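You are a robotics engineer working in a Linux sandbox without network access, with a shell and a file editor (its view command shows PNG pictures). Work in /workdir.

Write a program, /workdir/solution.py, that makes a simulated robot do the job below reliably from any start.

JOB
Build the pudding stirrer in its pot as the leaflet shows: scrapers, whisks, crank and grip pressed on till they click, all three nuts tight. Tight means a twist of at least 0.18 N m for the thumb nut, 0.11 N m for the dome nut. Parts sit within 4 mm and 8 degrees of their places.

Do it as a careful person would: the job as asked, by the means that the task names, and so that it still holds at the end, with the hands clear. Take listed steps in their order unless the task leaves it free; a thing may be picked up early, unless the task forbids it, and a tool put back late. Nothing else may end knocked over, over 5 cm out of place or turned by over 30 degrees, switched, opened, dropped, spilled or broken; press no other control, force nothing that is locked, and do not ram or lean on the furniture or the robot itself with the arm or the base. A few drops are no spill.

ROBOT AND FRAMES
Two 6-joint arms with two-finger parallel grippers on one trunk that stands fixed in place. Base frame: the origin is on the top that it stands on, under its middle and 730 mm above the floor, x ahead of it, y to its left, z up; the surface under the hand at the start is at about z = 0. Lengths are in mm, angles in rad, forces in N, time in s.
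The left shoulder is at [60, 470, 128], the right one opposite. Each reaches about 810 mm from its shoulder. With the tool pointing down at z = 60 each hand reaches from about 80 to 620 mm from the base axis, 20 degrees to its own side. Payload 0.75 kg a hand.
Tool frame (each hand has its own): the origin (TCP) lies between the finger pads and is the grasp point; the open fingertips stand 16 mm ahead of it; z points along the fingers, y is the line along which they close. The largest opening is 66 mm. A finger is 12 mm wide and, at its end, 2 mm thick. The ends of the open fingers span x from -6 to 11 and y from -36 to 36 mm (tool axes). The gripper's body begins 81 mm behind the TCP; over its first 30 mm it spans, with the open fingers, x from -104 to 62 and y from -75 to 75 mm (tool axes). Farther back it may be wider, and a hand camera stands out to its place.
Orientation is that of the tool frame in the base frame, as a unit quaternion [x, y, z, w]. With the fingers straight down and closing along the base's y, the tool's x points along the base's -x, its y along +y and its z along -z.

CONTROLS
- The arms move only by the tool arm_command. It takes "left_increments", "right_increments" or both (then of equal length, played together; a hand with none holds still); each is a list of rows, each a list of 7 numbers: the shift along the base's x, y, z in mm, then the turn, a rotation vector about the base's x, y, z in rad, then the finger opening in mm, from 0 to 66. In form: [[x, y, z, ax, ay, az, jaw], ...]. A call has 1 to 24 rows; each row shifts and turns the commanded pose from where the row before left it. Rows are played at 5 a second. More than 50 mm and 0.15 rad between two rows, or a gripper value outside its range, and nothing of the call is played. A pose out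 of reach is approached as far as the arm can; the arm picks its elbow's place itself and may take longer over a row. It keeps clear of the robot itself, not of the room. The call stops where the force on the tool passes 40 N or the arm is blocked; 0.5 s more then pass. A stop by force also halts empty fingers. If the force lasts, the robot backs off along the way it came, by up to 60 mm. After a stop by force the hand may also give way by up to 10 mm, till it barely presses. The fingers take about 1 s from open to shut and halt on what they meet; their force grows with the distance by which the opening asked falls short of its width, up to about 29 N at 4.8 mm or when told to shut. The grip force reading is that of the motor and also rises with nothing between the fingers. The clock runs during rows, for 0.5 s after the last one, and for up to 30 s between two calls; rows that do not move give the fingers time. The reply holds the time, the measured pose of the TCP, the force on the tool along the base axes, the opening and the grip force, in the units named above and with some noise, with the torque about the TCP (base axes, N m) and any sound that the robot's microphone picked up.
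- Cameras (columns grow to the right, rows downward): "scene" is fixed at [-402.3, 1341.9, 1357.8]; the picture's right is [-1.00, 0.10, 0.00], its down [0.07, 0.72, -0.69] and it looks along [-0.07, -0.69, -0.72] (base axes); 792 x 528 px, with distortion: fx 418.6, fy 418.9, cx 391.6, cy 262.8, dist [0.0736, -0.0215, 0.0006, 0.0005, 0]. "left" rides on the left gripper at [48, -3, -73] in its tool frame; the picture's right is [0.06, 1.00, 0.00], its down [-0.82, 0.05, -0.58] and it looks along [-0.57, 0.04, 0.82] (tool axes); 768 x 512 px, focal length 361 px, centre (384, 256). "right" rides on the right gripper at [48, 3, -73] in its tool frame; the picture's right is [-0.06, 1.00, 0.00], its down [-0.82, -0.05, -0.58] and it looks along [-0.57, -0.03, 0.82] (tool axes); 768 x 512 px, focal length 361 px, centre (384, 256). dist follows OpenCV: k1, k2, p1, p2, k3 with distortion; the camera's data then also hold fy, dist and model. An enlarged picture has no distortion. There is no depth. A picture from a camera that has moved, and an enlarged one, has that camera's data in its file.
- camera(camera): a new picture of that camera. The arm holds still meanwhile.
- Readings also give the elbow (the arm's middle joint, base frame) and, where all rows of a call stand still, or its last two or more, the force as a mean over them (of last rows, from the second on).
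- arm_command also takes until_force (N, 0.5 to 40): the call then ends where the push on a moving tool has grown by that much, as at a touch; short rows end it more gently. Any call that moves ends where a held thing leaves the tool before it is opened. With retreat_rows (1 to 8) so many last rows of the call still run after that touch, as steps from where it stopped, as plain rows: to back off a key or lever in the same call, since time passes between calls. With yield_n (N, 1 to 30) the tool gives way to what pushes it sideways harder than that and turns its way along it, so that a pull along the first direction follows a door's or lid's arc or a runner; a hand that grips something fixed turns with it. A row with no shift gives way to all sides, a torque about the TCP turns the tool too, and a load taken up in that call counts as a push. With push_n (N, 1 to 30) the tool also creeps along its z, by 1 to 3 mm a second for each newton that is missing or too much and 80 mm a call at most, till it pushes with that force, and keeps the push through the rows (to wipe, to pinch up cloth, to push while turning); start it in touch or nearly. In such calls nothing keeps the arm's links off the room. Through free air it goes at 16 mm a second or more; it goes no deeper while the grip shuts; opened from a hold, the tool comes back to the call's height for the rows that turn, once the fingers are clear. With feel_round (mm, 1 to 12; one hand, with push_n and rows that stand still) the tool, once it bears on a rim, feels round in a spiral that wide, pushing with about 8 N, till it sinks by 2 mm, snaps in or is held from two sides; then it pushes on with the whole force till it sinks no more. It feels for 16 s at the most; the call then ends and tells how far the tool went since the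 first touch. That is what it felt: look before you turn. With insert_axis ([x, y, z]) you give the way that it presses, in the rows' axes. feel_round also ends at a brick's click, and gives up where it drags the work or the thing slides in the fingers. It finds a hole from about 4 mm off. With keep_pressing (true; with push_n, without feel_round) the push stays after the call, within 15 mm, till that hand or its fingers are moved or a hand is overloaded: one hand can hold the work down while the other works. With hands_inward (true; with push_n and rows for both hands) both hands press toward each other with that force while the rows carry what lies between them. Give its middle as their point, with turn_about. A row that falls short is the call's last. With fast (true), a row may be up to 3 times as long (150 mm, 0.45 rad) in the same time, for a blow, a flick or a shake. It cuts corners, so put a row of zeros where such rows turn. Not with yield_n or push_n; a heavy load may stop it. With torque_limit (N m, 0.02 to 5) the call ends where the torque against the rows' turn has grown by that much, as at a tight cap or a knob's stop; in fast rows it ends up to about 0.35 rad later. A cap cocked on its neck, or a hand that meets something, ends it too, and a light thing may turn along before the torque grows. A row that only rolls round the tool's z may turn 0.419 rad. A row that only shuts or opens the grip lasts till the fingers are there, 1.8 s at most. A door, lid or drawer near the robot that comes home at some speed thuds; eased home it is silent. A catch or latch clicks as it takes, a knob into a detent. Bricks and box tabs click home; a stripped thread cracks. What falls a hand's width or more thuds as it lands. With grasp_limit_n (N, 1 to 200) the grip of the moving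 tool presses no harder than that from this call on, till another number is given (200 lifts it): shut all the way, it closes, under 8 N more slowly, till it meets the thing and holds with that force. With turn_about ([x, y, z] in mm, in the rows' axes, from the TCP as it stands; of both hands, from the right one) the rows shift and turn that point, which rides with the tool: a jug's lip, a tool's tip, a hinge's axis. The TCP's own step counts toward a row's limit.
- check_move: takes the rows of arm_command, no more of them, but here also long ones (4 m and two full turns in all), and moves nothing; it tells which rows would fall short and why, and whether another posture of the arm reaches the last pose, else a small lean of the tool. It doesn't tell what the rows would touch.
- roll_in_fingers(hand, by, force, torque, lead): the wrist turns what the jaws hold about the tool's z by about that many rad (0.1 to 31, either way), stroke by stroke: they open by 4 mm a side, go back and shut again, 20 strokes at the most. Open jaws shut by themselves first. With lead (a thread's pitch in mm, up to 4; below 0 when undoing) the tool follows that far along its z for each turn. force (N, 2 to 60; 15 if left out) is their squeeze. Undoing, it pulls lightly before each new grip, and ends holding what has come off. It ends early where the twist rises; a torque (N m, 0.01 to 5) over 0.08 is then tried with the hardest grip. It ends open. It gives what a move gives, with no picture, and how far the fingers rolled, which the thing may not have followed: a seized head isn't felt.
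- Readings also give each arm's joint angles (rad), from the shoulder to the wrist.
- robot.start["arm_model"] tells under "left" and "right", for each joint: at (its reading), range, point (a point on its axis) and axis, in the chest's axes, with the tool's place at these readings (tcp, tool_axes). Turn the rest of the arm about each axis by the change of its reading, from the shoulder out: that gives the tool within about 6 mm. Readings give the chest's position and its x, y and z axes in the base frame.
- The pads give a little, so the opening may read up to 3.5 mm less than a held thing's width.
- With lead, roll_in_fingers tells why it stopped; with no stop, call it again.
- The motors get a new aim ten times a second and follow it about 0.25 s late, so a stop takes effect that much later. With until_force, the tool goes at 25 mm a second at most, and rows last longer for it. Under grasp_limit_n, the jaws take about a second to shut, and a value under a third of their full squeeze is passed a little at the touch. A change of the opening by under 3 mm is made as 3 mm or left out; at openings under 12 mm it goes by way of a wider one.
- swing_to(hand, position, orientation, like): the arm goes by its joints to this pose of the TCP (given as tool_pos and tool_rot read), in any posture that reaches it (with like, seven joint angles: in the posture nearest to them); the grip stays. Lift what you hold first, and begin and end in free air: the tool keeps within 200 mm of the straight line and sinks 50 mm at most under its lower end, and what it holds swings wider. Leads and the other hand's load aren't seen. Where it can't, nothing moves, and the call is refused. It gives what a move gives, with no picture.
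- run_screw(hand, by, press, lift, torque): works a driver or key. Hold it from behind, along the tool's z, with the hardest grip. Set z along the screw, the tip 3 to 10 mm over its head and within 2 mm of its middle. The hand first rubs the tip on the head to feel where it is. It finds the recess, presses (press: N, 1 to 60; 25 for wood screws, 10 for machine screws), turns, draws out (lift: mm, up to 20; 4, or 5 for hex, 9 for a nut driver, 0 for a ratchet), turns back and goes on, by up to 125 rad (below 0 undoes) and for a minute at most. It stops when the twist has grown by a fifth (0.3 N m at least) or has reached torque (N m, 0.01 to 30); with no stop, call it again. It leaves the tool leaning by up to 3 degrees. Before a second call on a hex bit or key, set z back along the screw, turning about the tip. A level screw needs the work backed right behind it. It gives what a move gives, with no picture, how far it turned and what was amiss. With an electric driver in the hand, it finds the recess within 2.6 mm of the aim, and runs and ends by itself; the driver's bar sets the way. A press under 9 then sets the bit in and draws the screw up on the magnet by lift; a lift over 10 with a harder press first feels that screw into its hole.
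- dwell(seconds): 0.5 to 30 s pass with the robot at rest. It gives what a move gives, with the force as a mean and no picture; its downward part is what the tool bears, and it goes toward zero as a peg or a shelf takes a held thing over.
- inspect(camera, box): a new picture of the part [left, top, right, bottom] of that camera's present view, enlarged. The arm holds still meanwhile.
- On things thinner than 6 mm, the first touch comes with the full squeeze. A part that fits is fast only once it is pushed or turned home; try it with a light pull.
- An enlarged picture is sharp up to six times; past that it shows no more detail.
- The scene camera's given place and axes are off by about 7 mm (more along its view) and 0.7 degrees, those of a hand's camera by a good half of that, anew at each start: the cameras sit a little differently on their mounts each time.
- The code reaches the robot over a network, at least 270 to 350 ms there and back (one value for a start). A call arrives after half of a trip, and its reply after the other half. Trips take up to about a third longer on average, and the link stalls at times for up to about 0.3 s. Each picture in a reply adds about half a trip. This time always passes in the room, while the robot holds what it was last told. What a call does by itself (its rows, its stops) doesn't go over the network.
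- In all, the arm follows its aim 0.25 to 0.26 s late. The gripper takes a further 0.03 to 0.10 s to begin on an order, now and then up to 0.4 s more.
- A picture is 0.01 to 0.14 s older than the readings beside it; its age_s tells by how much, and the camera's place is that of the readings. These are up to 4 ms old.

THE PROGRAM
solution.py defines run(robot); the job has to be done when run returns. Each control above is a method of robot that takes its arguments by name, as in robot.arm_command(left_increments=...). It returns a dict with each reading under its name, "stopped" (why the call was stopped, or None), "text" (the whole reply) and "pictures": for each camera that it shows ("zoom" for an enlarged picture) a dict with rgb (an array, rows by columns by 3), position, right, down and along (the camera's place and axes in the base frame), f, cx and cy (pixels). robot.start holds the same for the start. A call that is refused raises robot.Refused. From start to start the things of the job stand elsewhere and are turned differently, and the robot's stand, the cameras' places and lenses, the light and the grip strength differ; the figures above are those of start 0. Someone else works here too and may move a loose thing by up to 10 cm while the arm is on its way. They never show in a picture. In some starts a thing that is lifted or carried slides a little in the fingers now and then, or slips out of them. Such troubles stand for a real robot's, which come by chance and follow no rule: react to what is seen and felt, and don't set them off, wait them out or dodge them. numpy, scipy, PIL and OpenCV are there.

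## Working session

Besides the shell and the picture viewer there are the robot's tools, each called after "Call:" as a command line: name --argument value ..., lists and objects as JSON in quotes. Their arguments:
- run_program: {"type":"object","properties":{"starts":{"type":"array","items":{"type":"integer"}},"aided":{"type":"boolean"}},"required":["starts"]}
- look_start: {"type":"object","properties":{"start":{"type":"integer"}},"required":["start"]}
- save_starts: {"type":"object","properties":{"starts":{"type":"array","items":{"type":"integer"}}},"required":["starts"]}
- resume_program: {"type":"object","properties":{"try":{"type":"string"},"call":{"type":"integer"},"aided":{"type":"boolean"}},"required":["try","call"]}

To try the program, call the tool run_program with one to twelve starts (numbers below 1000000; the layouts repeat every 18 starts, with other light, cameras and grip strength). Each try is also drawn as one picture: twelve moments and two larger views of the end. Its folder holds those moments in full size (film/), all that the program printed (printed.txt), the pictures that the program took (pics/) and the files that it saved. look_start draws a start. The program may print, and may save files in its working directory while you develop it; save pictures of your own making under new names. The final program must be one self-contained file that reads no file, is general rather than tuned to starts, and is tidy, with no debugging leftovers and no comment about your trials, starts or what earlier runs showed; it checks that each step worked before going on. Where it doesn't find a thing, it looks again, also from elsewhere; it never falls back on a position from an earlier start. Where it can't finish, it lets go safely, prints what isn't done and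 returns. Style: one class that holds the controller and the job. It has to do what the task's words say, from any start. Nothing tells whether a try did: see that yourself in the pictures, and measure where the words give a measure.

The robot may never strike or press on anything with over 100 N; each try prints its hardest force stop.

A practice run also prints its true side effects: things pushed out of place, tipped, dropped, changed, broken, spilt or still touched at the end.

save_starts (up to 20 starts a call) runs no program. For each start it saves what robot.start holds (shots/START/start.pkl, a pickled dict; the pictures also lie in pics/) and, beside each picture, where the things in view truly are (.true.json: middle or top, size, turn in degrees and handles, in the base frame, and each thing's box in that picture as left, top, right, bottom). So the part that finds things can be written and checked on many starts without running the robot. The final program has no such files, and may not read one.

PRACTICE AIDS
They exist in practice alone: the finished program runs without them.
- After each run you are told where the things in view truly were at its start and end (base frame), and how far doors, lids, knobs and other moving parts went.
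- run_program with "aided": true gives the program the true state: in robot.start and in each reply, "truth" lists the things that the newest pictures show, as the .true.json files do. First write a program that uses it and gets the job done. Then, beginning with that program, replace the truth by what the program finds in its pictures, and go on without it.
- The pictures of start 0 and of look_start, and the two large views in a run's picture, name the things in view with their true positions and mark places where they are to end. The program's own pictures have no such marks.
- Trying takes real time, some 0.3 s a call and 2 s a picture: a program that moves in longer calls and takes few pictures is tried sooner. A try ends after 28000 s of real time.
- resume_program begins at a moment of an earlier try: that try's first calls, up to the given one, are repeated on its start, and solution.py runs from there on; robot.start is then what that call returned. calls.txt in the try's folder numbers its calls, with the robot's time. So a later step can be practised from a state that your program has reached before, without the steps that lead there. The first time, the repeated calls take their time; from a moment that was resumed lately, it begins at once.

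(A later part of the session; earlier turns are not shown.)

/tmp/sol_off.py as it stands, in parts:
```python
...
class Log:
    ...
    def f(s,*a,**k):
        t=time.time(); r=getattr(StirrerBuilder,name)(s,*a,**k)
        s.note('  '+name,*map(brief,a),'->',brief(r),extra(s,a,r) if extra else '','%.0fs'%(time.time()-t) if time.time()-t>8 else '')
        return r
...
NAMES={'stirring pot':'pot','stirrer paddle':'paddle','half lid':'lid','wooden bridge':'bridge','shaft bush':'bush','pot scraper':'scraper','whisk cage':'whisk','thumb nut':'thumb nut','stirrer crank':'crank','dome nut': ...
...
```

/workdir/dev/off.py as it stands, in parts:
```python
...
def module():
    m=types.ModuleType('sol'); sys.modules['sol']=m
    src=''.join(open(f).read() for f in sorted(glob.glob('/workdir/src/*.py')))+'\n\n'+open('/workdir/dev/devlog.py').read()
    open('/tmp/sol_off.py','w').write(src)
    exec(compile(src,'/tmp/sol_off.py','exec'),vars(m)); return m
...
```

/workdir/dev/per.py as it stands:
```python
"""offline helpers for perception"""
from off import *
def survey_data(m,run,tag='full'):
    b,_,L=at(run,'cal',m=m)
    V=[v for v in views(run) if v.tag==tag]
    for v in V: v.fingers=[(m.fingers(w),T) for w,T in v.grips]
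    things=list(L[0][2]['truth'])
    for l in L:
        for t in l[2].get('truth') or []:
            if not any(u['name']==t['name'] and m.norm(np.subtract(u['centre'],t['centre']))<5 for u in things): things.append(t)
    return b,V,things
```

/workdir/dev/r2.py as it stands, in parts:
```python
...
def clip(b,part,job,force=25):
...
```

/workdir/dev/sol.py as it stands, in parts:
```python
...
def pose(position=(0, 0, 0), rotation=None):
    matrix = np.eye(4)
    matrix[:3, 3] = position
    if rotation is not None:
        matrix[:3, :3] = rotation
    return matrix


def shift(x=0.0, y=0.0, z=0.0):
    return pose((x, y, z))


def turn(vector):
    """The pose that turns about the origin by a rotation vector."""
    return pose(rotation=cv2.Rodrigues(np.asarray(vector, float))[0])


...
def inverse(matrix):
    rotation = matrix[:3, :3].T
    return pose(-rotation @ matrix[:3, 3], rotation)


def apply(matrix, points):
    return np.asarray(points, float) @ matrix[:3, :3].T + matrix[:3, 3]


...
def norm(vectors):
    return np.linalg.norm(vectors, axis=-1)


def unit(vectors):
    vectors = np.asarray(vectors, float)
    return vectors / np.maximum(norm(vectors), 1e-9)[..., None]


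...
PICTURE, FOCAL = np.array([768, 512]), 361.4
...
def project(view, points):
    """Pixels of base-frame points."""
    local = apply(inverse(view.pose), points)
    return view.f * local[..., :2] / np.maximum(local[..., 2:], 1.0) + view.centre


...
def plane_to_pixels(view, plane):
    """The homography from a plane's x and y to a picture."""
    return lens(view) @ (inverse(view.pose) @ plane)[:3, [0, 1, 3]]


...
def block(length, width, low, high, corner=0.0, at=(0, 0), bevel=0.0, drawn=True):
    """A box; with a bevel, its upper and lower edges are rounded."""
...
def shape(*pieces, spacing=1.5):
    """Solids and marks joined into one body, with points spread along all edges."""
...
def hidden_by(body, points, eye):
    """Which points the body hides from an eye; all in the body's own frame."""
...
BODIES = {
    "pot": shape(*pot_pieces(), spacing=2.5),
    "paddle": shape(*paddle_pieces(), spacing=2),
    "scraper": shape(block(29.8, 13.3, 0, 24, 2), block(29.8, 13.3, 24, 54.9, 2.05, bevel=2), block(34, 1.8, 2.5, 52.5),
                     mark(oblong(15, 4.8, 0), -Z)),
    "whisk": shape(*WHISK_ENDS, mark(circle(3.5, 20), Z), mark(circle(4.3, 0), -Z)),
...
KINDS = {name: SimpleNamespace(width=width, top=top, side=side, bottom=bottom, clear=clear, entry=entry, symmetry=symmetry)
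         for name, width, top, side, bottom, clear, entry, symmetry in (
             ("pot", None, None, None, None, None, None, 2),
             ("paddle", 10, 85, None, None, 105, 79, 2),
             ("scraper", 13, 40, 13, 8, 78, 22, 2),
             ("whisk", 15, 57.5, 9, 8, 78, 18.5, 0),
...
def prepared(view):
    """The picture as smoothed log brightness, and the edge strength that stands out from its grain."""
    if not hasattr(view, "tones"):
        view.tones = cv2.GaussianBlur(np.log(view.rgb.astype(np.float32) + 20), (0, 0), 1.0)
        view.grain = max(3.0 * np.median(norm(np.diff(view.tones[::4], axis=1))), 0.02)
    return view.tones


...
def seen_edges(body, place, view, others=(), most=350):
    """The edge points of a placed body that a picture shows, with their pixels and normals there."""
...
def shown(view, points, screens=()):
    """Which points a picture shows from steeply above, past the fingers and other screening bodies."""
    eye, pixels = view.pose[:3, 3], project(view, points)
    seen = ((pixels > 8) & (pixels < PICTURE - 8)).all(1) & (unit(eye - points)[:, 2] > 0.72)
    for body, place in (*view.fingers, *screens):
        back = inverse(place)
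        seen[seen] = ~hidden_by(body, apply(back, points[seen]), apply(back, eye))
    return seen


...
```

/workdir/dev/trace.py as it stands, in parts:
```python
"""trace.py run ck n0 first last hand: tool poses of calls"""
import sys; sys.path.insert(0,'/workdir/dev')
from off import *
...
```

Call:
run_program --starts '[27,28,29,30,31,32,33,34,35,19]' --aided true

```text
start 27: the program ran to its end; ended at 189 s after 90 calls; force stops 0; side effects: none; picture: runs/036_start27/film.png
truly, at the start (base frame, mm): stirring pot middle [404.0, 7.0, 52.0], turned -90.0 degrees; stirrer paddle middle [435.0, 290.0, 71.0], turned -45.0 degrees; half lid middle [420.0, -274.0, 22.0], turned 0.0 degrees; half lid middle [507.0, -418.0, 22.0], turned -150.0 degrees; wooden bridge middle [365.0, -190.0, 24.0], turned 0.0 degrees; shaft bush middle [167.0, -397.0, 11.0], turned 96.0 degrees; pot scraper middle [232.0, 476.0, 7.0], turned 12.0 degrees; whisk cage middle [330.0, 310.0, 41.0], turned -90.0 degrees; thumb nut middle [330.0, 230.0, 17.0], turned -90.0 degrees; pot scraper middle [248.0, 273.0, 17.0], turned 80.0 degrees; whisk cage middle [190.0, 422.0, 17.0], turned 142.0 degrees; thumb nut middle [192.0, 246.0, 7.0], turned 66.0 degrees; stirrer crank middle [295.0, -288.0, 27.0], turned -90.0 degrees; dome nut middle [244.0, -416.0, 20.0], turned 102.0 degrees; wooden grip middle [249.0, -245.0, 23.0], turned -27.0 degrees; paddle board middle [365.0, 310.0, 5.0], turned -90.0 degrees
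truly, at the end (base frame, mm): stirring pot middle [404.0, 7.0, 52.0], turned -90.0 degrees; stirrer paddle middle [435.0, 290.0, 71.0], turned -45.0 degrees; half lid middle [420.0, -274.0, 22.0], turned 0.0 degrees; half lid middle [507.0, -418.0, 22.0], turned -150.0 degrees; wooden bridge middle [365.0, -190.0, 24.0], turned 0.0 degrees; shaft bush middle [167.0, -397.0, 11.0], turned 96.0 degrees; pot scraper middle [232.0, 476.0, 7.0], turned 12.0 degrees; whisk cage middle [330.0, 310.0, 41.0], turned -90.0 degrees; whisk cage middle [190.0, 422.0, 17.0], turned 142.0 degrees; thumb nut middle [192.0, 246.0, 7.0], turned 66.0 degrees; stirrer crank middle [295.0, -288.0, 27.0], turned -90.0 degrees; dome nut middle [244.0, -416.0, 20.0], turned 102.0 degrees; wooden grip middle [249.0, -245.0, 23.0], turned -27.0 degrees; paddle board middle [365.0, 310.0, 5.0], turned -90.0 degrees; bridge board middle [365.0, -290.0, 9.0], turned -90.0 degrees

start 28: the program ran to its end; ended at 192 s after 87 calls; force stops 0; side effects: none; picture: runs/036_start28/film.png
truly, at the start (base frame, mm): stirring pot middle [365.0, -35.0, 52.0], turned -90.0 degrees; stirrer paddle middle [435.0, 240.0, 71.0], turned -45.0 degrees; half lid middle [420.0, -324.0, 22.0], turned 0.0 degrees; half lid middle [420.0, -422.0, 22.0], turned 0.0 degrees; wooden bridge middle [365.0, -240.0, 24.0], turned 0.0 degrees; shaft bush middle [216.0, -454.0, 21.0], turned 47.0 degrees; pot scraper middle [168.0, 180.0, 7.0], turned -149.0 degrees; whisk cage middle [281.0, 281.0, 27.0], turned -144.0 degrees; thumb nut middle [330.0, 180.0, 17.0], turned -90.0 degrees; pot scraper middle [256.0, 409.0, 13.0], turned 16.0 degrees; whisk cage middle [200.0, 408.0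, 17.0], turned 179.0 degrees; thumb nut middle [276.0, 215.0, 17.0], turned 69.0 degrees; stirrer crank middle [295.0, -338.0, 27.0], turned -90.0 degrees; dome nut middle [173.0, -262.0, 10.0], turned -117.0 degrees; wooden grip middle [346.0, -528.0, 12.0], turned 168.0 degrees; bridge board middle [365.0, -340.0, 9.0], turned -90.0 degrees
truly, at the end (base frame, mm): stirring pot middle [365.0, -35.0, 52.0], turned -90.0 degrees; stirrer paddle middle [435.0, 240.0, 71.0], turned -45.0 degrees; half lid middle [420.0, -324.0, 22.0], turned 0.0 degrees; half lid middle [420.0, -422.0, 22.0], turned 0.0 degrees; wooden bridge middle [365.0, -240.0, 24.0], turned 0.0 degrees; shaft bush middle [216.0, -454.0, 21.0], turned 47.0 degrees; pot scraper middle [168.0, 180.0, 7.0], turned -149.0 degrees; whisk cage middle [281.0, 281.0, 27.0], turned -144.0 degrees; thumb nut middle [330.0, 180.0, 17.0], turned -90.0 degrees; pot scraper middle [256.0, 409.0, 13.0], turned 16.0 degrees; whisk cage middle [200.0, 408.0, 17.0], turned 179.0 degrees; thumb nut middle [276.0, 215.0, 17.0], turned 69.0 degrees; stirrer crank middle [295.0, -338.0, 27.0], turned -90.0 degrees; wooden grip middle [346.0, -528.0, 12.0], turned 168.0 degrees; bridge board middle [365.0, -340.0, 9.0], turned -90.0 degrees; paddle board middle [365.0, 260.0, 5.0], turned -90.0 degrees

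start 29: the program ran to its end; ended at 186 s after 89 calls; force stops 0; side effects: none; picture: runs/036_start29/film.png
truly, at the start (base frame, mm): stirring pot middle [365.0, -85.0, 52.0], turned -90.0 degrees; stirrer paddle middle [435.0, 190.0, 71.0], turned -45.0 degrees; half lid middle [409.0, -374.0, 22.0], turned 1.0 degrees; half lid middle [364.0, -560.0, 20.0], turned 62.0 degrees; wooden bridge middle [353.0, -290.0, 24.0], turned 1.0 degrees; pot scraper middle [183.0, 329.0, 12.0], turned -99.0 degrees; whisk cage middle [330.0, 210.0, 41.0], turned -90.0 degrees; thumb nut middle [330.0, 130.0, 17.0], turned -90.0 degrees; pot scraper middle [334.0, 359.0, 13.0], turned -33.0 degrees; whisk cage middle [265.0, 140.0, 27.0], turned 44.0 degrees; thumb nut middle [187.0, 46.0, 7.0], turned -89.0 degrees; stirrer crank middle [284.0, -389.0, 27.0], turned -89.0 degrees; dome nut middle [186.0, -317.0, 10.0], turned -153.0 degrees; wooden grip middle [217.0, -483.0, 22.0], turned 7.0 degrees; paddle board middle [365.0, 210.0, 5.0], turned -90.0 degrees; bridge board middle [354.0, -390.0, 9.0], turned -89.0 degrees
truly, at the end (base frame, mm): stirring pot middle [365.0, -85.0, 52.0], turned -90.0 degrees; stirrer paddle middle [435.0, 190.0, 71.0], turned -45.0 degrees; half lid middle [409.0, -374.0, 22.0], turned 1.0 degrees; half lid middle [364.0, -560.0, 20.0], turned 62.0 degrees; wooden bridge middle [353.0, -290.0, 24.0], turned 1.0 degrees; shaft bush middle [218.0, -562.0, 15.0], turned 17.0 degrees; pot scraper middle [183.0, 329.0, 12.0], turned -99.0 degrees; whisk cage middle [330.0, 210.0, 41.0], turned -90.0 degrees; thumb nut middle [330.0, 130.0, 17.0], turned -90.0 degrees; pot scraper middle [334.0, 359.0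, 13.0], turned -33.0 degrees; whisk cage middle [265.0, 140.0, 27.0], turned 44.0 degrees; thumb nut middle [187.0, 46.0, 7.0], turned -89.0 degrees; stirrer crank middle [284.0, -389.0, 27.0], turned -89.0 degrees; dome nut middle [186.0, -317.0, 10.0], turned -153.0 degrees; wooden grip middle [217.0, -483.0, 22.0], turned 7.0 degrees; paddle board middle [365.0, 210.0, 5.0], turned -90.0 degrees

start 30: the program ran to its end; ended at 188 s after 89 calls; force stops 0; side effects: none; picture: runs/036_start30/film.png
truly, at the start (base frame, mm): stirring pot middle [376.0, 5.0, 52.0], turned -91.0 degrees; stirrer paddle middle [426.0, 291.0, 71.0], turned -45.0 degrees; half lid middle [420.0, -274.0, 22.0], turned 0.0 degrees; half lid middle [499.0, -424.0, 22.0], turned 89.0 degrees; wooden bridge middle [365.0, -190.0, 24.0], turned 0.0 degrees; shaft bush middle [188.0, -203.0, 11.0], turned -34.0 degrees; pot scraper middle [485.0, 126.0, 7.0], turned 103.0 degrees; whisk cage middle [320.0, 310.0, 41.0], turned -90.0 degrees; thumb nut middle [321.0, 230.0, 17.0], turned -90.0 degrees; pot scraper middle [148.0, 160.0, 7.0], turned 118.0 degrees; whisk cage middle [292.0, 541.0, 17.0], turned -84.0 degrees; thumb nut middle [192.0, 197.0, 13.0], turned -116.0 degrees; stirrer crank middle [295.0, -288.0, 27.0], turned -90.0 degrees; dome nut middle [404.0, -474.0, 10.0], turned -133.0 degrees; wooden grip middle [236.0, -420.0, 23.0], turned -1.0 degrees; bridge board middle [365.0, -290.0, 9.0], turned -90.0 degrees
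truly, at the end (base frame, mm): stirring pot middle [376.0, 5.0, 52.0], turned -91.0 degrees; stirrer paddle middle [426.0, 291.0, 71.0], turned -45.0 degrees; half lid middle [420.0, -274.0, 22.0], turned 0.0 degrees; half lid middle [499.0, -424.0, 22.0], turned 89.0 degrees; wooden bridge middle [365.0, -190.0, 24.0], turned 0.0 degrees; shaft bush middle [188.0, -203.0, 11.0], turned -34.0 degrees; pot scraper middle [485.0, 126.0, 7.0], turned 103.0 degrees; whisk cage middle [320.0, 310.0, 41.0], turned -90.0 degrees; thumb nut middle [321.0, 230.0, 17.0], turned -90.0 degrees; pot scraper middle [148.0, 160.0, 7.0], turned 118.0 degrees; whisk cage middle [292.0, 541.0, 17.0], turned -84.0 degrees; thumb nut middle [192.0, 197.0, 13.0], turned -116.0 degrees; stirrer crank middle [295.0, -288.0, 27.0], turned -90.0 degrees; dome nut middle [404.0, -474.0, 10.0], turned -133.0 degrees; wooden grip middle [236.0, -420.0, 23.0], turned -1.0 degrees; paddle board middle [355.0, 311.0, 5.0], turned -90.0 degrees

start 31: the program ran to its end; ended at 180 s after 88 calls; force stops 0; side effects: none; picture: runs/036_start31/film.png
truly, at the start (base frame, mm): stirring pot middle [405.0, 112.0, 52.0], turned -89.0 degrees; stirrer paddle middle [435.0, 390.0, 71.0], turned -45.0 degrees; half lid middle [420.0, -174.0, 22.0], turned 0.0 degrees; half lid middle [424.0, -314.0, 22.0], turned -101.0 degrees; wooden bridge middle [365.0, -90.0, 24.0], turned 0.0 degrees; shaft bush middle [189.0, -112.0, 11.0], turned 84.0 degrees; pot scraper middle [243.0, 357.0, 17.0], turned -104.0 degrees; whisk cage middle [330.0, 410.0, 41.0], turned -90.0 degrees; thumb nut middle [330.0, 330.0, 17.0], turned -90.0 degrees; pot scraper middle [228.0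, 300.0, 17.0], turned -113.0 degrees; whisk cage middle [272.0, 534.0, 27.0], turned 132.0 degrees; thumb nut middle [152.0, 289.0, 7.0], turned -172.0 degrees; stirrer crank middle [295.0, -188.0, 27.0], turned -90.0 degrees; dome nut middle [223.0, -298.0, 20.0], turned 80.0 degrees; wooden grip middle [347.0, -269.0, 22.0], turned 51.0 degrees; bridge board middle [365.0, -190.0, 9.0], turned -90.0 degrees
truly, at the end (base frame, mm): stirring pot middle [405.0, 112.0, 52.0], turned -89.0 degrees; stirrer paddle middle [435.0, 390.0, 71.0], turned -45.0 degrees; half lid middle [420.0, -174.0, 22.0], turned 0.0 degrees; half lid middle [424.0, -314.0, 22.0], turned -101.0 degrees; wooden bridge middle [365.0, -90.0, 24.0], turned 0.0 degrees; shaft bush middle [189.0, -112.0, 11.0], turned 84.0 degrees; pot scraper middle [243.0, 357.0, 17.0], turned -104.0 degrees; whisk cage middle [330.0, 410.0, 41.0], turned -90.0 degrees; thumb nut middle [330.0, 330.0, 17.0], turned -90.0 degrees; pot scraper middle [228.0, 300.0, 17.0], turned -113.0 degrees; whisk cage middle [272.0, 534.0, 27.0], turned 132.0 degrees; thumb nut middle [152.0, 289.0, 7.0], turned -172.0 degrees; stirrer crank middle [295.0, -188.0, 27.0], turned -90.0 degrees; dome nut middle [223.0, -298.0, 20.0], turned 80.0 degrees; wooden grip middle [347.0, -269.0, 22.0], turned 51.0 degrees; paddle board middle [365.0, 410.0, 5.0], turned -90.0 degrees

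start 32: the program ran to its end; ended at 189 s after 87 calls; force stops 0; side effects: none; picture: runs/036_start32/film.png
truly, at the start (base frame, mm): stirring pot middle [365.0, 115.0, 52.0], turned -90.0 degrees; stirrer paddle middle [427.0, 387.0, 71.0], turned -46.0 degrees; half lid middle [409.0, -190.0, 22.0], turned -177.0 degrees; half lid middle [263.0, -383.0, 19.0], turned 93.0 degrees; wooden bridge middle [357.0, -106.0, 24.0], turned 2.0 degrees; shaft bush middle [380.0, -358.0, 11.0], turned -79.0 degrees; pot scraper middle [149.0, 334.0, 7.0], turned -92.0 degrees; whisk cage middle [323.0, 408.0, 41.0], turned -91.0 degrees; thumb nut middle [322.0, 328.0, 17.0], turned -91.0 degrees; pot scraper middle [157.0, 287.0, 7.0], turned 21.0 degrees; whisk cage middle [256.0, 427.0, 27.0], turned -12.0 degrees; thumb nut middle [217.0, 341.0, 17.0], turned 113.0 degrees; stirrer crank middle [290.0, -207.0, 27.0], turned -88.0 degrees; dome nut middle [331.0, -362.0, 10.0], turned 74.0 degrees; wooden grip middle [145.0, -96.0, 12.0], turned -149.0 degrees; bridge board middle [360.0, -206.0, 9.0], turned -88.0 degrees
truly, at the end (base frame, mm): stirring pot middle [365.0, 115.0, 52.0], turned -90.0 degrees; stirrer paddle middle [427.0, 387.0, 71.0], turned -46.0 degrees; half lid middle [409.0, -190.0, 22.0], turned -177.0 degrees; half lid middle [263.0, -383.0, 19.0], turned 93.0 degrees; wooden bridge middle [357.0, -106.0, 24.0], turned 2.0 degrees; shaft bush middle [380.0, -358.0, 11.0], turned -79.0 degrees; pot scraper middle [149.0, 334.0, 7.0], turned -92.0 degrees; whisk cage middle [323.0, 408.0, 41.0], turned -91.0 degrees; thumb nut middle [322.0, 328.0, 17.0], turned -91.0 degrees; pot scraper middle [157.0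, 287.0, 7.0], turned 21.0 degrees; whisk cage middle [256.0, 427.0, 27.0], turned -12.0 degrees; thumb nut middle [217.0, 341.0, 17.0], turned 113.0 degrees; stirrer crank middle [290.0, -207.0, 27.0], turned -88.0 degrees; dome nut middle [331.0, -362.0, 10.0], turned 74.0 degrees; wooden grip middle [145.0, -96.0, 12.0], turned -149.0 degrees; paddle board middle [358.0, 407.0, 5.0], turned -91.0 degrees

start 33: the program ran to its end; ended at 196 s after 90 calls; force stops 0; side effects: none; picture: runs/036_start33/film.png
truly, at the start (base frame, mm): stirring pot middle [365.0, 115.0, 52.0], turned -90.0 degrees; stirrer paddle middle [435.0, 390.0, 71.0], turned -45.0 degrees; half lid middle [411.0, -175.0, 22.0], turned 4.0 degrees; half lid middle [481.0, -262.0, 22.0], turned 12.0 degrees; wooden bridge middle [350.0, -94.0, 24.0], turned 4.0 degrees; shaft bush middle [232.0, -304.0, 21.0], turned -113.0 degrees; pot scraper middle [262.0, 582.0, 7.0], turned -13.0 degrees; whisk cage middle [330.0, 410.0, 41.0], turned -90.0 degrees; thumb nut middle [295.0, 320.0, 17.0], turned 17.0 degrees; pot scraper middle [242.0, 411.0, 17.0], turned 178.0 degrees; whisk cage middle [312.0, 567.0, 17.0], turned -14.0 degrees; thumb nut middle [268.0, 504.0, 17.0], turned -163.0 degrees; stirrer crank middle [287.0, -197.0, 27.0], turned -86.0 degrees; dome nut middle [484.0, -3.0, 10.0], turned -37.0 degrees; wooden grip middle [390.0, -358.0, 12.0], turned -45.0 degrees; paddle board middle [365.0, 410.0, 5.0], turned -90.0 degrees
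truly, at the end (base frame, mm): stirring pot middle [365.0, 115.0, 52.0], turned -90.0 degrees; stirrer paddle middle [435.0, 390.0, 71.0], turned -45.0 degrees; half lid middle [411.0, -175.0, 22.0], turned 4.0 degrees; half lid middle [481.0, -262.0, 22.0], turned 12.0 degrees; wooden bridge middle [350.0, -94.0, 24.0], turned 4.0 degrees; shaft bush middle [232.0, -304.0, 21.0], turned -113.0 degrees; pot scraper middle [262.0, 582.0, 7.0], turned -13.0 degrees; whisk cage middle [330.0, 410.0, 41.0], turned -90.0 degrees; thumb nut middle [295.0, 320.0, 17.0], turned 17.0 degrees; pot scraper middle [242.0, 411.0, 17.0], turned 178.0 degrees; whisk cage middle [312.0, 567.0, 17.0], turned -14.0 degrees; thumb nut middle [268.0, 504.0, 17.0], turned -163.0 degrees; stirrer crank middle [287.0, -197.0, 27.0], turned -86.0 degrees; dome nut middle [484.0, -3.0, 10.0], turned -37.0 degrees; wooden grip middle [390.0, -358.0, 12.0], turned -45.0 degrees; paddle board middle [365.0, 410.0, 5.0], turned -90.0 degrees

start 34: the program ran to its end; ended at 194 s after 92 calls; force stops 0; side effects: none; picture: runs/036_start34/film.png
truly, at the start (base frame, mm): stirring pot middle [377.0, 115.0, 52.0], turned -92.0 degrees; stirrer paddle middle [435.0, 390.0, 71.0], turned -45.0 degrees; half lid middle [410.0, -176.0, 22.0], turned 3.0 degrees; half lid middle [507.0, -325.0, 23.0], turned -65.0 degrees; wooden bridge middle [350.0, -95.0, 24.0], turned 3.0 degrees; shaft bush middle [244.0, -297.0, 21.0], turned -145.0 degrees; pot scraper middle [266.0, 579.0, 7.0], turned 21.0 degrees; whisk cage middle [278.0, 452.0, 27.0], turned -108.0 degrees; thumb nut middle [330.0, 330.0, 17.0], turned -90.0 degrees; pot scraper middle [222.0,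 572.0, 7.0], turned 56.0 degrees; whisk cage middle [356.0, 559.0, 18.0], turned 77.0 degrees; thumb nut middle [178.0, 325.0, 7.0], turned 134.0 degrees; stirrer crank middle [286.0, -196.0, 27.0], turned -87.0 degrees; dome nut middle [371.0, -345.0, 15.0], turned 7.0 degrees; wooden grip middle [190.0, -361.0, 12.0], turned -167.0 degrees; paddle board middle [365.0, 410.0, 5.0], turned -90.0 degrees
truly, at the end (base frame, mm): stirring pot middle [377.0, 115.0, 52.0], turned -92.0 degrees; stirrer paddle middle [435.0, 390.0, 71.0], turned -45.0 degrees; half lid middle [410.0, -176.0, 22.0], turned 3.0 degrees; half lid middle [507.0, -325.0, 23.0], turned -65.0 degrees; wooden bridge middle [350.0, -95.0, 24.0], turned 3.0 degrees; shaft bush middle [244.0, -297.0, 21.0], turned -145.0 degrees; pot scraper middle [266.0, 579.0, 7.0], turned 21.0 degrees; whisk cage middle [278.0, 452.0, 27.0], turned -108.0 degrees; thumb nut middle [330.0, 330.0, 17.0], turned -90.0 degrees; pot scraper middle [222.0, 572.0, 7.0], turned 56.0 degrees; whisk cage middle [356.0, 559.0, 18.0], turned 77.0 degrees; thumb nut middle [178.0, 325.0, 7.0], turned 134.0 degrees; stirrer crank middle [286.0, -196.0, 27.0], turned -87.0 degrees; dome nut middle [371.0, -345.0, 15.0], turned 7.0 degrees; wooden grip middle [190.0, -361.0, 12.0], turned -167.0 degrees; paddle board middle [365.0, 410.0, 5.0], turned -90.0 degrees

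start 35: the program ran to its end; ended at 193 s after 84 calls; force stops 0; side effects: none; picture: runs/036_start35/film.png
truly, at the start (base frame, mm): stirring pot middle [406.0, 123.0, 52.0], turned -86.0 degrees; stirrer paddle middle [435.0, 390.0, 71.0], turned -45.0 degrees; half lid middle [420.0, -174.0, 22.0], turned 0.0 degrees; half lid middle [475.0, -305.0, 22.0], turned 12.0 degrees; wooden bridge middle [365.0, -90.0, 24.0], turned 0.0 degrees; shaft bush middle [322.0, -379.0, 11.0], turned -59.0 degrees; pot scraper middle [182.0, 252.0, 7.0], turned 97.0 degrees; whisk cage middle [330.0, 410.0, 41.0], turned -90.0 degrees; thumb nut middle [330.0, 330.0, 17.0], turned -90.0 degrees; pot scraper middle [246.0, 287.0, 17.0], turned -118.0 degrees; whisk cage middle [292.0, 571.0, 17.0], turned 156.0 degrees; thumb nut middle [220.0, 531.0, 17.0], turned -30.0 degrees; stirrer crank middle [295.0, -188.0, 27.0], turned -90.0 degrees; dome nut middle [345.0, -327.0, 20.0], turned 168.0 degrees; wooden grip middle [170.0, -109.0, 12.0], turned -104.0 degrees; bridge board middle [365.0, -190.0, 9.0], turned -90.0 degrees
truly, at the end (base frame, mm): stirring pot middle [406.0, 123.0, 52.0], turned -86.0 degrees; stirrer paddle middle [435.0, 390.0, 71.0], turned -45.0 degrees; half lid middle [420.0, -174.0, 22.0], turned 0.0 degrees; half lid middle [475.0, -305.0, 22.0], turned 12.0 degrees; wooden bridge middle [365.0, -90.0, 24.0], turned 0.0 degrees; shaft bush middle [322.0, -379.0, 11.0], turned -59.0 degrees; pot scraper middle [182.0, 252.0, 7.0], turned 97.0 degrees; whisk cage middle [330.0, 410.0, 41.0], turned -90.0 degrees; thumb nut middle [330.0, 330.0, 17.0], turned -90.0 degrees; pot scraper middle [246.0, 287.0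, 17.0], turned -118.0 degrees; whisk cage middle [292.0, 571.0, 17.0], turned 156.0 degrees; thumb nut middle [220.0, 531.0, 17.0], turned -30.0 degrees; stirrer crank middle [295.0, -188.0, 27.0], turned -90.0 degrees; dome nut middle [345.0, -327.0, 20.0], turned 168.0 degrees; wooden grip middle [170.0, -109.0, 12.0], turned -104.0 degrees; paddle board middle [365.0, 410.0, 5.0], turned -90.0 degrees

start 19: the program ran to its end; ended at 199 s after 88 calls; force stops 0; side effects: none; picture: runs/036_start19/film.png
truly, at the start (base frame, mm): stirring pot middle [365.0, 115.0, 52.0], turned -90.0 degrees; stirrer paddle middle [435.0, 390.0, 71.0], turned -45.0 degrees; half lid middle [414.0, -162.0, 22.0], turned 1.0 degrees; half lid middle [449.0, -313.0, 22.0], turned -82.0 degrees; wooden bridge middle [357.0, -78.0, 24.0], turned 1.0 degrees; shaft bush middle [279.0, -368.0, 11.0], turned -145.0 degrees; pot scraper middle [252.0, 476.0, 17.0], turned -36.0 degrees; whisk cage middle [330.0, 410.0, 41.0], turned -90.0 degrees; thumb nut middle [291.0, 342.0, 17.0], turned 35.0 degrees; pot scraper middle [283.0, 299.0, 17.0], turned 156.0 degrees; whisk cage middle [324.0, 563.0, 17.0], turned 31.0 degrees; thumb nut middle [160.0, 261.0, 7.0], turned -101.0 degrees; stirrer crank middle [289.0, -178.0, 27.0], turned -89.0 degrees; wooden grip middle [631.0, -236.0, 12.0], turned -21.0 degrees; bridge board middle [359.0, -178.0, 9.0], turned -89.0 degrees; paddle board middle [365.0, 410.0, 5.0], turned -90.0 degrees
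truly, at the end (base frame, mm): stirring pot middle [365.0, 115.0, 52.0], turned -90.0 degrees; stirrer paddle middle [435.0, 390.0, 71.0], turned -45.0 degrees; half lid middle [414.0, -162.0, 22.0], turned 1.0 degrees; half lid middle [449.0, -313.0, 22.0], turned -82.0 degrees; wooden bridge middle [357.0, -78.0, 24.0], turned 1.0 degrees; shaft bush middle [279.0, -368.0, 11.0], turned -145.0 degrees; pot scraper middle [252.0, 476.0, 17.0], turned -36.0 degrees; whisk cage middle [330.0, 410.0, 41.0], turned -90.0 degrees; thumb nut middle [291.0, 342.0, 17.0], turned 35.0 degrees; pot scraper middle [283.0, 299.0, 17.0], turned 156.0 degrees; whisk cage middle [324.0, 563.0, 17.0], turned 31.0 degrees; thumb nut middle [160.0, 261.0, 7.0], turned -101.0 degrees; stirrer crank middle [289.0, -178.0, 27.0], turned -89.0 degrees; dome nut middle [169.0, -296.0, 10.0], turned 179.0 degrees; wooden grip middle [631.0, -236.0, 12.0], turned -21.0 degrees; paddle board middle [365.0, 410.0, 5.0], turned -90.0 degrees
```

```bash
cd /workdir && cat > src/35_finding.py <<'E'
# ---------------------------------------------------------------- finding shapes in overviews

CELL, LAYER, LAYERS = 2.5, 5.0, 28


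def shown(view, points, screens=()):
    """Which points a picture shows from steeply above, past the fingers and other screening bodies."""
    eye, pixels = view.pose[:3, 3], project(view, points)
    seen = ((pixels > 3) & (pixels < PICTURE - 3)).all(1) & (unit(eye - points)[:, 2] > 0.72)
    for body, place in (*view.fingers, *screens):
        back = inverse(place)
        seen[seen] = ~hidden_by(body, apply(back, points[seen]), apply(back, eye))
    return seen


def level_edges(view, screens):
    """A picture's edges laid flat on the table round the spot under the camera, and where it shows that.

    An edge is a complex number: its strength, and twice the angle of its normal.
    """
    half, eye = 160, view.pose[:3, 3]
    plane = pose((*(eye[:2] - half * CELL), 0)) @ np.diag([CELL / 2, CELL / 2, 1, 1])
    flat = cv2.warpPerspective(prepared(view), plane_to_pixels(view, plane), (4 * half, 4 * half),
                               flags=cv2.INTER_LINEAR | cv2.WARP_INVERSE_MAP, borderMode=cv2.BORDER_REPLICATE)
    edges = ((cv2.Sobel(flat, -1, 1, 0, scale=1 / 8) + 1j * cv2.Sobel(flat, -1, 0, 1, scale=1 / 8)) ** 2).sum(2)
    edges /= np.abs(edges) + (1.5 * view.grain) ** 2
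    edges = ndimage.gaussian_filter(edges, 1.2)[::2, ::2]
    coarse = np.mgrid[:half // 2, :half // 2, :1].T.reshape(-1, 3) * 8 + (3, 3, 12)
    seen = ndimage.binary_erosion(shown(view, apply(plane, coarse), screens).reshape(half // 2, -1))
    seen = seen.repeat(4, 0).repeat(4, 1)
    edges -= ndimage.gaussian_filter(edges * seen, 3) / (ndimage.gaussian_filter(1.0 * seen, 3) + 0.01)
    return np.dstack([edges.real * seen, edges.imag * seen, seen]).astype(np.float32)


def edge_field(views, low, high, screens):
    """The level edges that the pictures agree on, for each layer of height over a part of the table."""
    size = np.ceil((high - low) / CELL).astype(int)
    sums = np.zeros((LAYERS, size[1], size[0], 3), np.float32)
    for view in views:
        edges, eye = level_edges(view, screens), view.pose[:3, 3]
        for layer in range(LAYERS):
            scale = eye[2] / (eye[2] - layer * LAYER)
            warp = np.c_[scale * np.eye(2), scale * (low - eye[:2]) / CELL + len(edges) / 2]
            sums[layer] += cv2.warpAffine(edges, warp, tuple(size), flags=cv2.INTER_LINEAR | cv2.WARP_INVERSE_MAP)
    return SimpleNamespace(low=low, edges=(sums[..., 0] + 1j * sums[..., 1]) / (sums[..., 2] + 0.5))


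def stencil(body, rest):
    """Evenly spread points on the edges that a resting body shows from above, and their normals' headings."""
    view = SimpleNamespace(pose=shift(z=1500) @ turn(np.pi * X), f=1500.0, centre=PICTURE / 2, rgb=np.zeros(PICTURE[::-1]),
                           fingers=[])
    edges = seen_edges(body, rest, view, most=2000)
    order = np.argsort(np.arctan2(*edges.points[:, :2].T))
    shares = np.cumsum(edges.weights[order])
    count = int(np.clip(shares[-1] / 4, 30, 90))
    chosen = order[np.searchsorted(shares, (np.arange(count) + 0.5) / count * shares[-1])]
    return edges.points[chosen], -np.arctan2(edges.normals[chosen, 1], edges.normals[chosen, 0])


def resting(body, tilt, floor):
    """The pose of a body that lies at some tilt on a floor, with its middle over the origin."""
    tilted = turn(tilt * X)
    return shift(*-apply(tilted, body.middle)[:2], floor - apply(tilted, body.corners)[:, 2].min()) @ tilted


def matches(field, body, rests, count):
    """The poses at which a body's outline agrees best with an edge field; rests are pairs of pose and period of yaw."""
    pad = int(body.radius / CELL) + 2
    padded = np.pad(field.edges, ((0, 0), (pad, pad), (pad, pad)))

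    @lru_cache(maxsize=None)
    def across(layer, sector):
        return np.round(100 * (padded[layer] * np.exp(-2j * np.pi * sector / 12)).real).astype(np.int16)

    rows, columns = field.edges.shape[1:]
    best, which, places = np.zeros((rows, columns)), np.zeros((rows, columns), int), []
    for rest, period in rests:
        points, normals = stencil(body, rest)
        layers = np.clip(np.round(points[:, 2] / LAYER), 0, LAYERS - 1).astype(int)
        for yaw in np.linspace(0, period, int(period * norm(points[:, :2]).max() / 4.5) + 1, endpoint=False):
            cells = np.round(apply(turn(yaw * Z), points)[:, :2] / CELL).astype(int) + pad
            total = np.zeros((rows, columns), np.int16)
            for (x, y), layer, sector in zip(cells, layers, np.round((normals + yaw) * 12 / np.pi).astype(int) % 12):
                total += across(layer, sector)[y:y + rows, x:x + columns]
            better = total > best * len(points)
            best[better], which[better] = total[better] / len(points), len(places)
            places.append(turn(yaw * Z) @ rest)
    peaks = np.argwhere((best == ndimage.maximum_filter(best, 9)) & (best > 0))
    peaks = peaks[np.argsort(-best[tuple(peaks.T)])[:count]]
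    return [(best[row, column] / 100, shift(*field.low + CELL * np.array([column, row])) @ places[which[row, column]])
            for row, column in peaks]


E
cat > /tmp/a.py <<'E'
import sys,time; sys.path.insert(0,'/workdir/dev')
from per import *
m=module()
b,V,things=survey_data(m,sys.argv[1])
t=time.time(); F=m.edge_field(V,np.array([40.,-660]),np.array([680.,660]),b.fixtures); print(time.time()-t,F.edges.shape,[round(v.grain,3) for v in V])
ims=[]
for l in (2,4):
    e=F.edges[l].T[::-1,::-1]; hsv=np.dstack([(np.angle(e)%(2*np.pi))*90/np.pi,np.full(e.shape,255),np.clip(abs(e)*700,0,255)]).astype(np.uint8)
    ims.append(cv2.resize(cv2.cvtColor(hsv,cv2.COLOR_HSV2RGB),None,fx=2.5,fy=2.5,interpolation=cv2.INTER_NEAREST))
Image.fromarray(np.vstack(ims)).save('pics/f.png')
E
python3 /tmp/a.py runs/036_start34
```

```text
2.0689995288848877 (28, 528, 256) [np.float32(0.033), np.float32(0.044), np.float32(0.04), np.float32(0.034), np.float32(0.027), np.float32(0.03), np.float32(0.036), np.float32(0.031), np.float32(0.037), np.float32(0.049), np.float32(0.04), np.float32(0.026), np.float32(0.029), np.float32(0.033), np.float32(0.031), np.float32(0.031)]
```

View /workdir/pics/f.png

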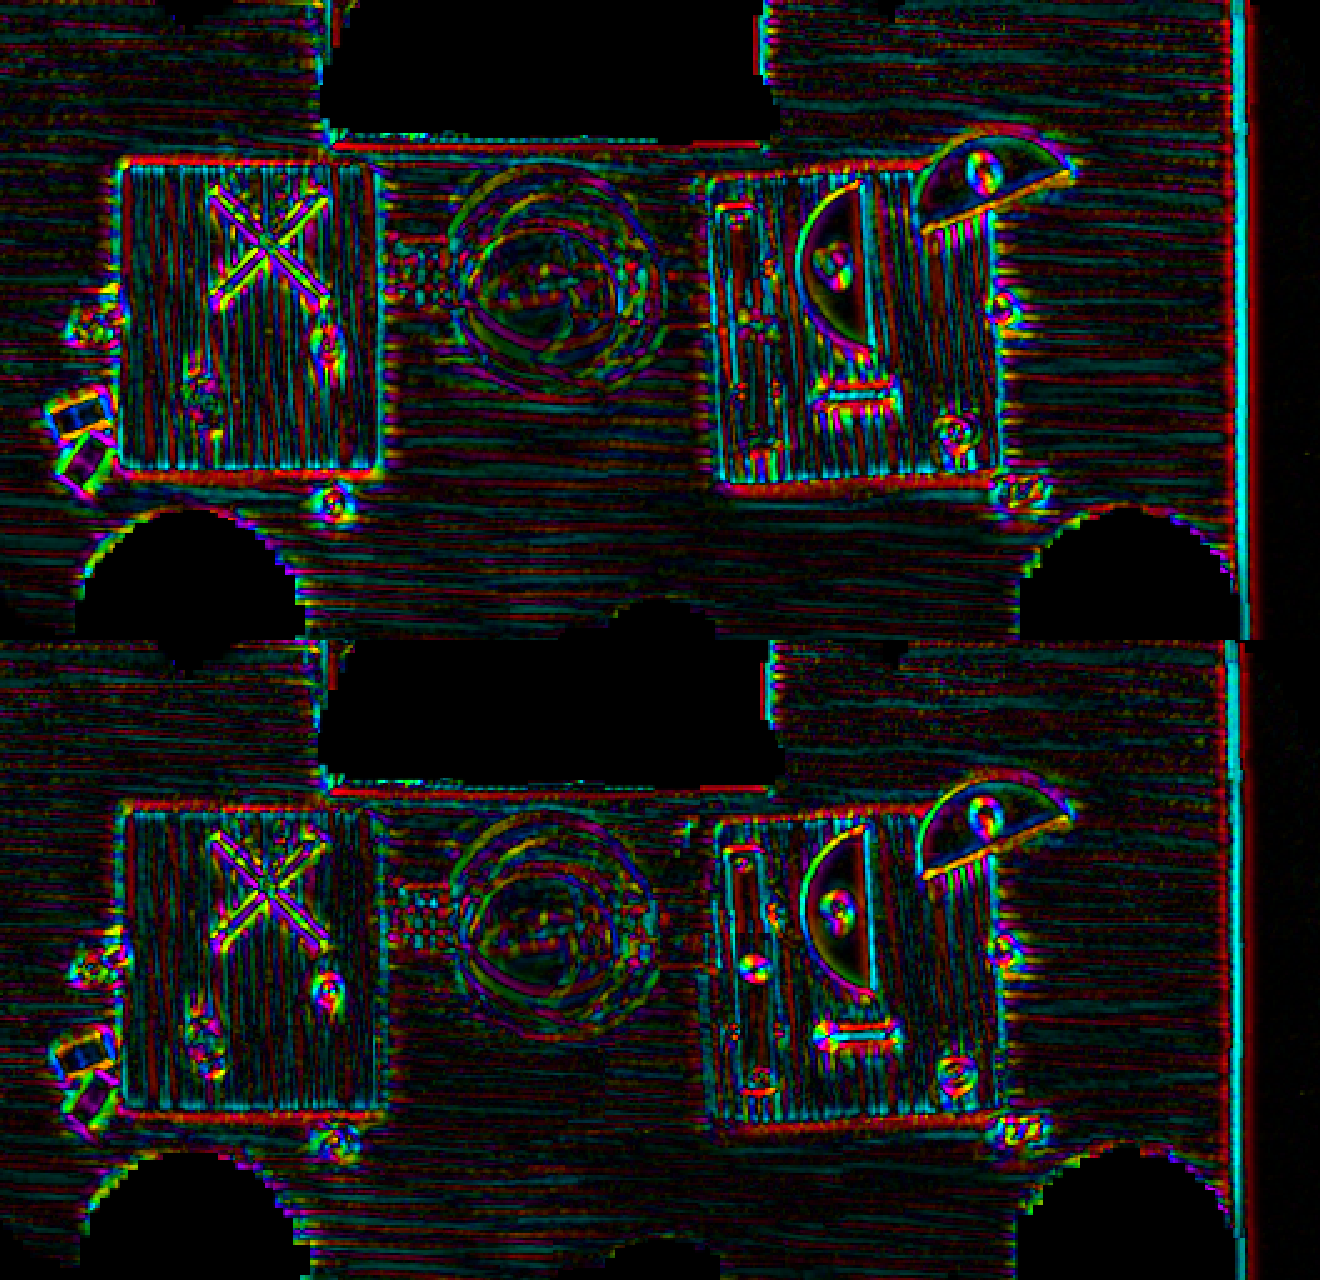

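```bash
cd /workdir && cat > /tmp/a.py <<'E'
import sys,time; sys.path.insert(0,'/workdir/dev')
from per import *
m=module(); pi=np.pi
TILTS={'pot':[0],'paddle':[0],'bridge':[0],'lid':[0],'crank':[0],'scraper':[0,90],'whisk':[0,90],'thumb nut':[0,90],'bush':[0,90,180],'dome nut':[0,90,180],'grip':[0,86]}
BO={'paddle board':m.shape(m.block(260,310,0,10,12),spacing=3),'bridge board':m.shape(m.block(280,310,0,10,12),spacing=3)}
for run in sys.argv[1:]:
    b,V,things=survey_data(m,run)
    F=m.edge_field(V,np.array([40.,-660]),np.array([680.,660]),b.fixtures); out=[]; t=time.time()
    for k in list(BO)+list(TILTS):
        body=BO.get(k) or m.BODIES[k]; sym=2 if k in BO else m.KINDS[k].symmetry
        rests=[(m.resting(body,np.radians(tl),f),2*pi if tl%180 else 2*pi/sym if sym else 0) for tl in TILTS.get(k,[0]) for f in ((0,) if k in BO or k=='pot' else (0,10,18) if k=='bridge' else (0,10))]
        C=m.matches(F,body,rests,40); T=[t_ for t_ in things if m.NAMES.get(t_['name'],t_['name'])==k]
        ok=[any(m.norm((m.apply(p,body.middle)-t_['centre'])[:2])<12 for t_ in T) for s,p in C]
        r=[i for i,o in enumerate(ok) if o][:len(T)]
        out.append('%s %s%s|%.0f'%(k[:7],','.join('%d:%.0f'%(i,100*C[i][0]) for i in r),'!'*(len(T)-len(r)),100*C[ok.index(False)][0]))
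    print(run[-7:],'%.0fs'%(time.time()-t),' '.join(out),flush=True)
E
ls -d runs/036* | xargs -n5 -P2 python3 /tmp/a.py
```

```text
start19 3s paddle  0:23|16 bridge  0:18|16 pot 0:26|6 paddle 0:16|8 bridge 0:25|13 lid 0:27,1:24|17 crank 0:26|18 scraper 0:30,1:30|21 whisk 6:19!|26 thumb n 1:29,2:29|30 bush 0:42|34 dome nu 3:30|43 grip 37:12|18
start31 3s paddle  0:22|21 bridge  0:26|16 pot 0:21|6 paddle 0:22|8 bridge 0:34|18 lid 0:36,1:34|18 crank 0:29|18 scraper 0:32,1:30|23 whisk !!|30 thumb n 3:29,9:24|35 bush 0:44|36 dome nu 4:31|46 grip 6:17|36
start27 4s paddle  2:14|16 bridge  0:20|12 pot 0:19|6 paddle 0:17|9 bridge 0:30|18 lid 0:38,1:37|18 crank 0:30|22 scraper 0:25,4:20|23 whisk !!|28 thumb n 5:26,27:18|39 bush 2:33|36 dome nu 4:32|47 grip 4:21|40
start32 3s paddle  0:24|22 bridge  0:23|18 pot 0:28|6 paddle 0:18|9 bridge 0:35|18 lid 0:35,1:31|15 crank 0:27|20 scraper 0:28,1:28|25 whisk !!|29 thumb n 5:29,13:21|36 bush 0:46|36 dome nu 3:40|47 grip !|33
start33 3s paddle  0:20|15 bridge  0:18|14 pot 0:23|5 paddle 0:21|7 bridge 0:28|19 lid 0:38,1:27|14 crank 0:25|19 scraper 0:29,1:29|20 whisk !!|29 thumb n 6:24,7:24|32 bush 0:39|33 dome nu 4:26|42 grip !|32
start28 4s paddle  1:24|24 bridge  0:26|16 pot 0:27|6 paddle 0:20|7 bridge 0:36|21 lid 0:38,1:35|15 crank 0:30|20 scraper 0:34,1:31|26 whisk !!|29 thumb n 3:31,7:28|39 bush 0:43|35 dome nu 2:43|46 grip 39:12|35
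start34 4s paddle  0:22|13 bridge  0:17|16 pot 0:25|6 paddle 0:19|8 bridge 0:31|17 lid 0:34,1:23|16 crank 0:26|19 scraper 0:30,1:29|22 whisk !!|25 thumb n 0:34,7:25|32 bush 0:42|34 dome nu 5:33|43 grip !|29
start29 3s paddle  0:19|15 bridge  0:19|12 pot 0:26|6 paddle 0:20|7 bridge 0:34|20 lid 0:35,1:29|16 crank 0:29|21 scraper 0:25,1:23|23 whisk !!|30 thumb n 3:30,16:20|36 bush 6:22|38 dome nu 2:40|41 grip !|36
start35 4s paddle  2:17|18 bridge  0:20|13 pot 0:21|6 paddle 0:18|8 bridge 0:33|19 lid 0:39,1:36|18 crank 0:30|18 scraper 0:25,1:21|18 whisk 23:17!|30 thumb n 5:29,6:26|36 bush 0:41|34 dome nu 4:37|46 grip !|34
start30 3s paddle  0:18|14 bridge  0:16|12 pot 0:18|6 paddle 0:19|8 bridge 0:31|17 lid 0:34,1:29|16 crank 0:25|18 scraper 0:28,1:24|19 whisk !!|31 thumb n 3:30,14:21|37 bush 0:41|35 dome nu 5:28|44 grip 10:17|41
```

```bash
cd /workdir && cat > /tmp/a.py <<'E'
import sys,time; sys.path.insert(0,'/workdir/dev')
from per import *
m=module(); rows=[]
for run in sorted(glob.glob('runs/036*'))+sorted(glob.glob('runs/035*')):
    b,V,things=survey_data(m,run); ims=[]
    for k,n in (('whisk',0),('whisk',1),('grip',0),('dome nut',0),('bush',0),('thumb nut',1),('scraper',0)):
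        T=[t for t in things if m.NAMES.get(t['name'])==k]; t=T[min(n,len(T)-1)]; c=np.array([t['centre']],float)
        W=sorted([v for v in V if m.shown(v,c)[0]],key=lambda v:m.norm(v.pose[:3,3]-c[0]))[:3 if k in('whisk','grip') else 2]
        for i in range(3 if k in('whisk','grip') else 2):
            if i<len(W): ims.append(cv2.resize(cv2.getRectSubPix(W[i].rgb,(70,70),tuple(m.project(W[i],c)[0])),(100,100),interpolation=cv2.INTER_CUBIC))
            else: ims.append(np.zeros((100,100,3),np.uint8))
    rows.append(np.hstack(ims))
Image.fromarray(np.vstack(rows[:14])).save('pics/f.png')
E
python3 /tmp/a.py
```

```text
(no output)
```

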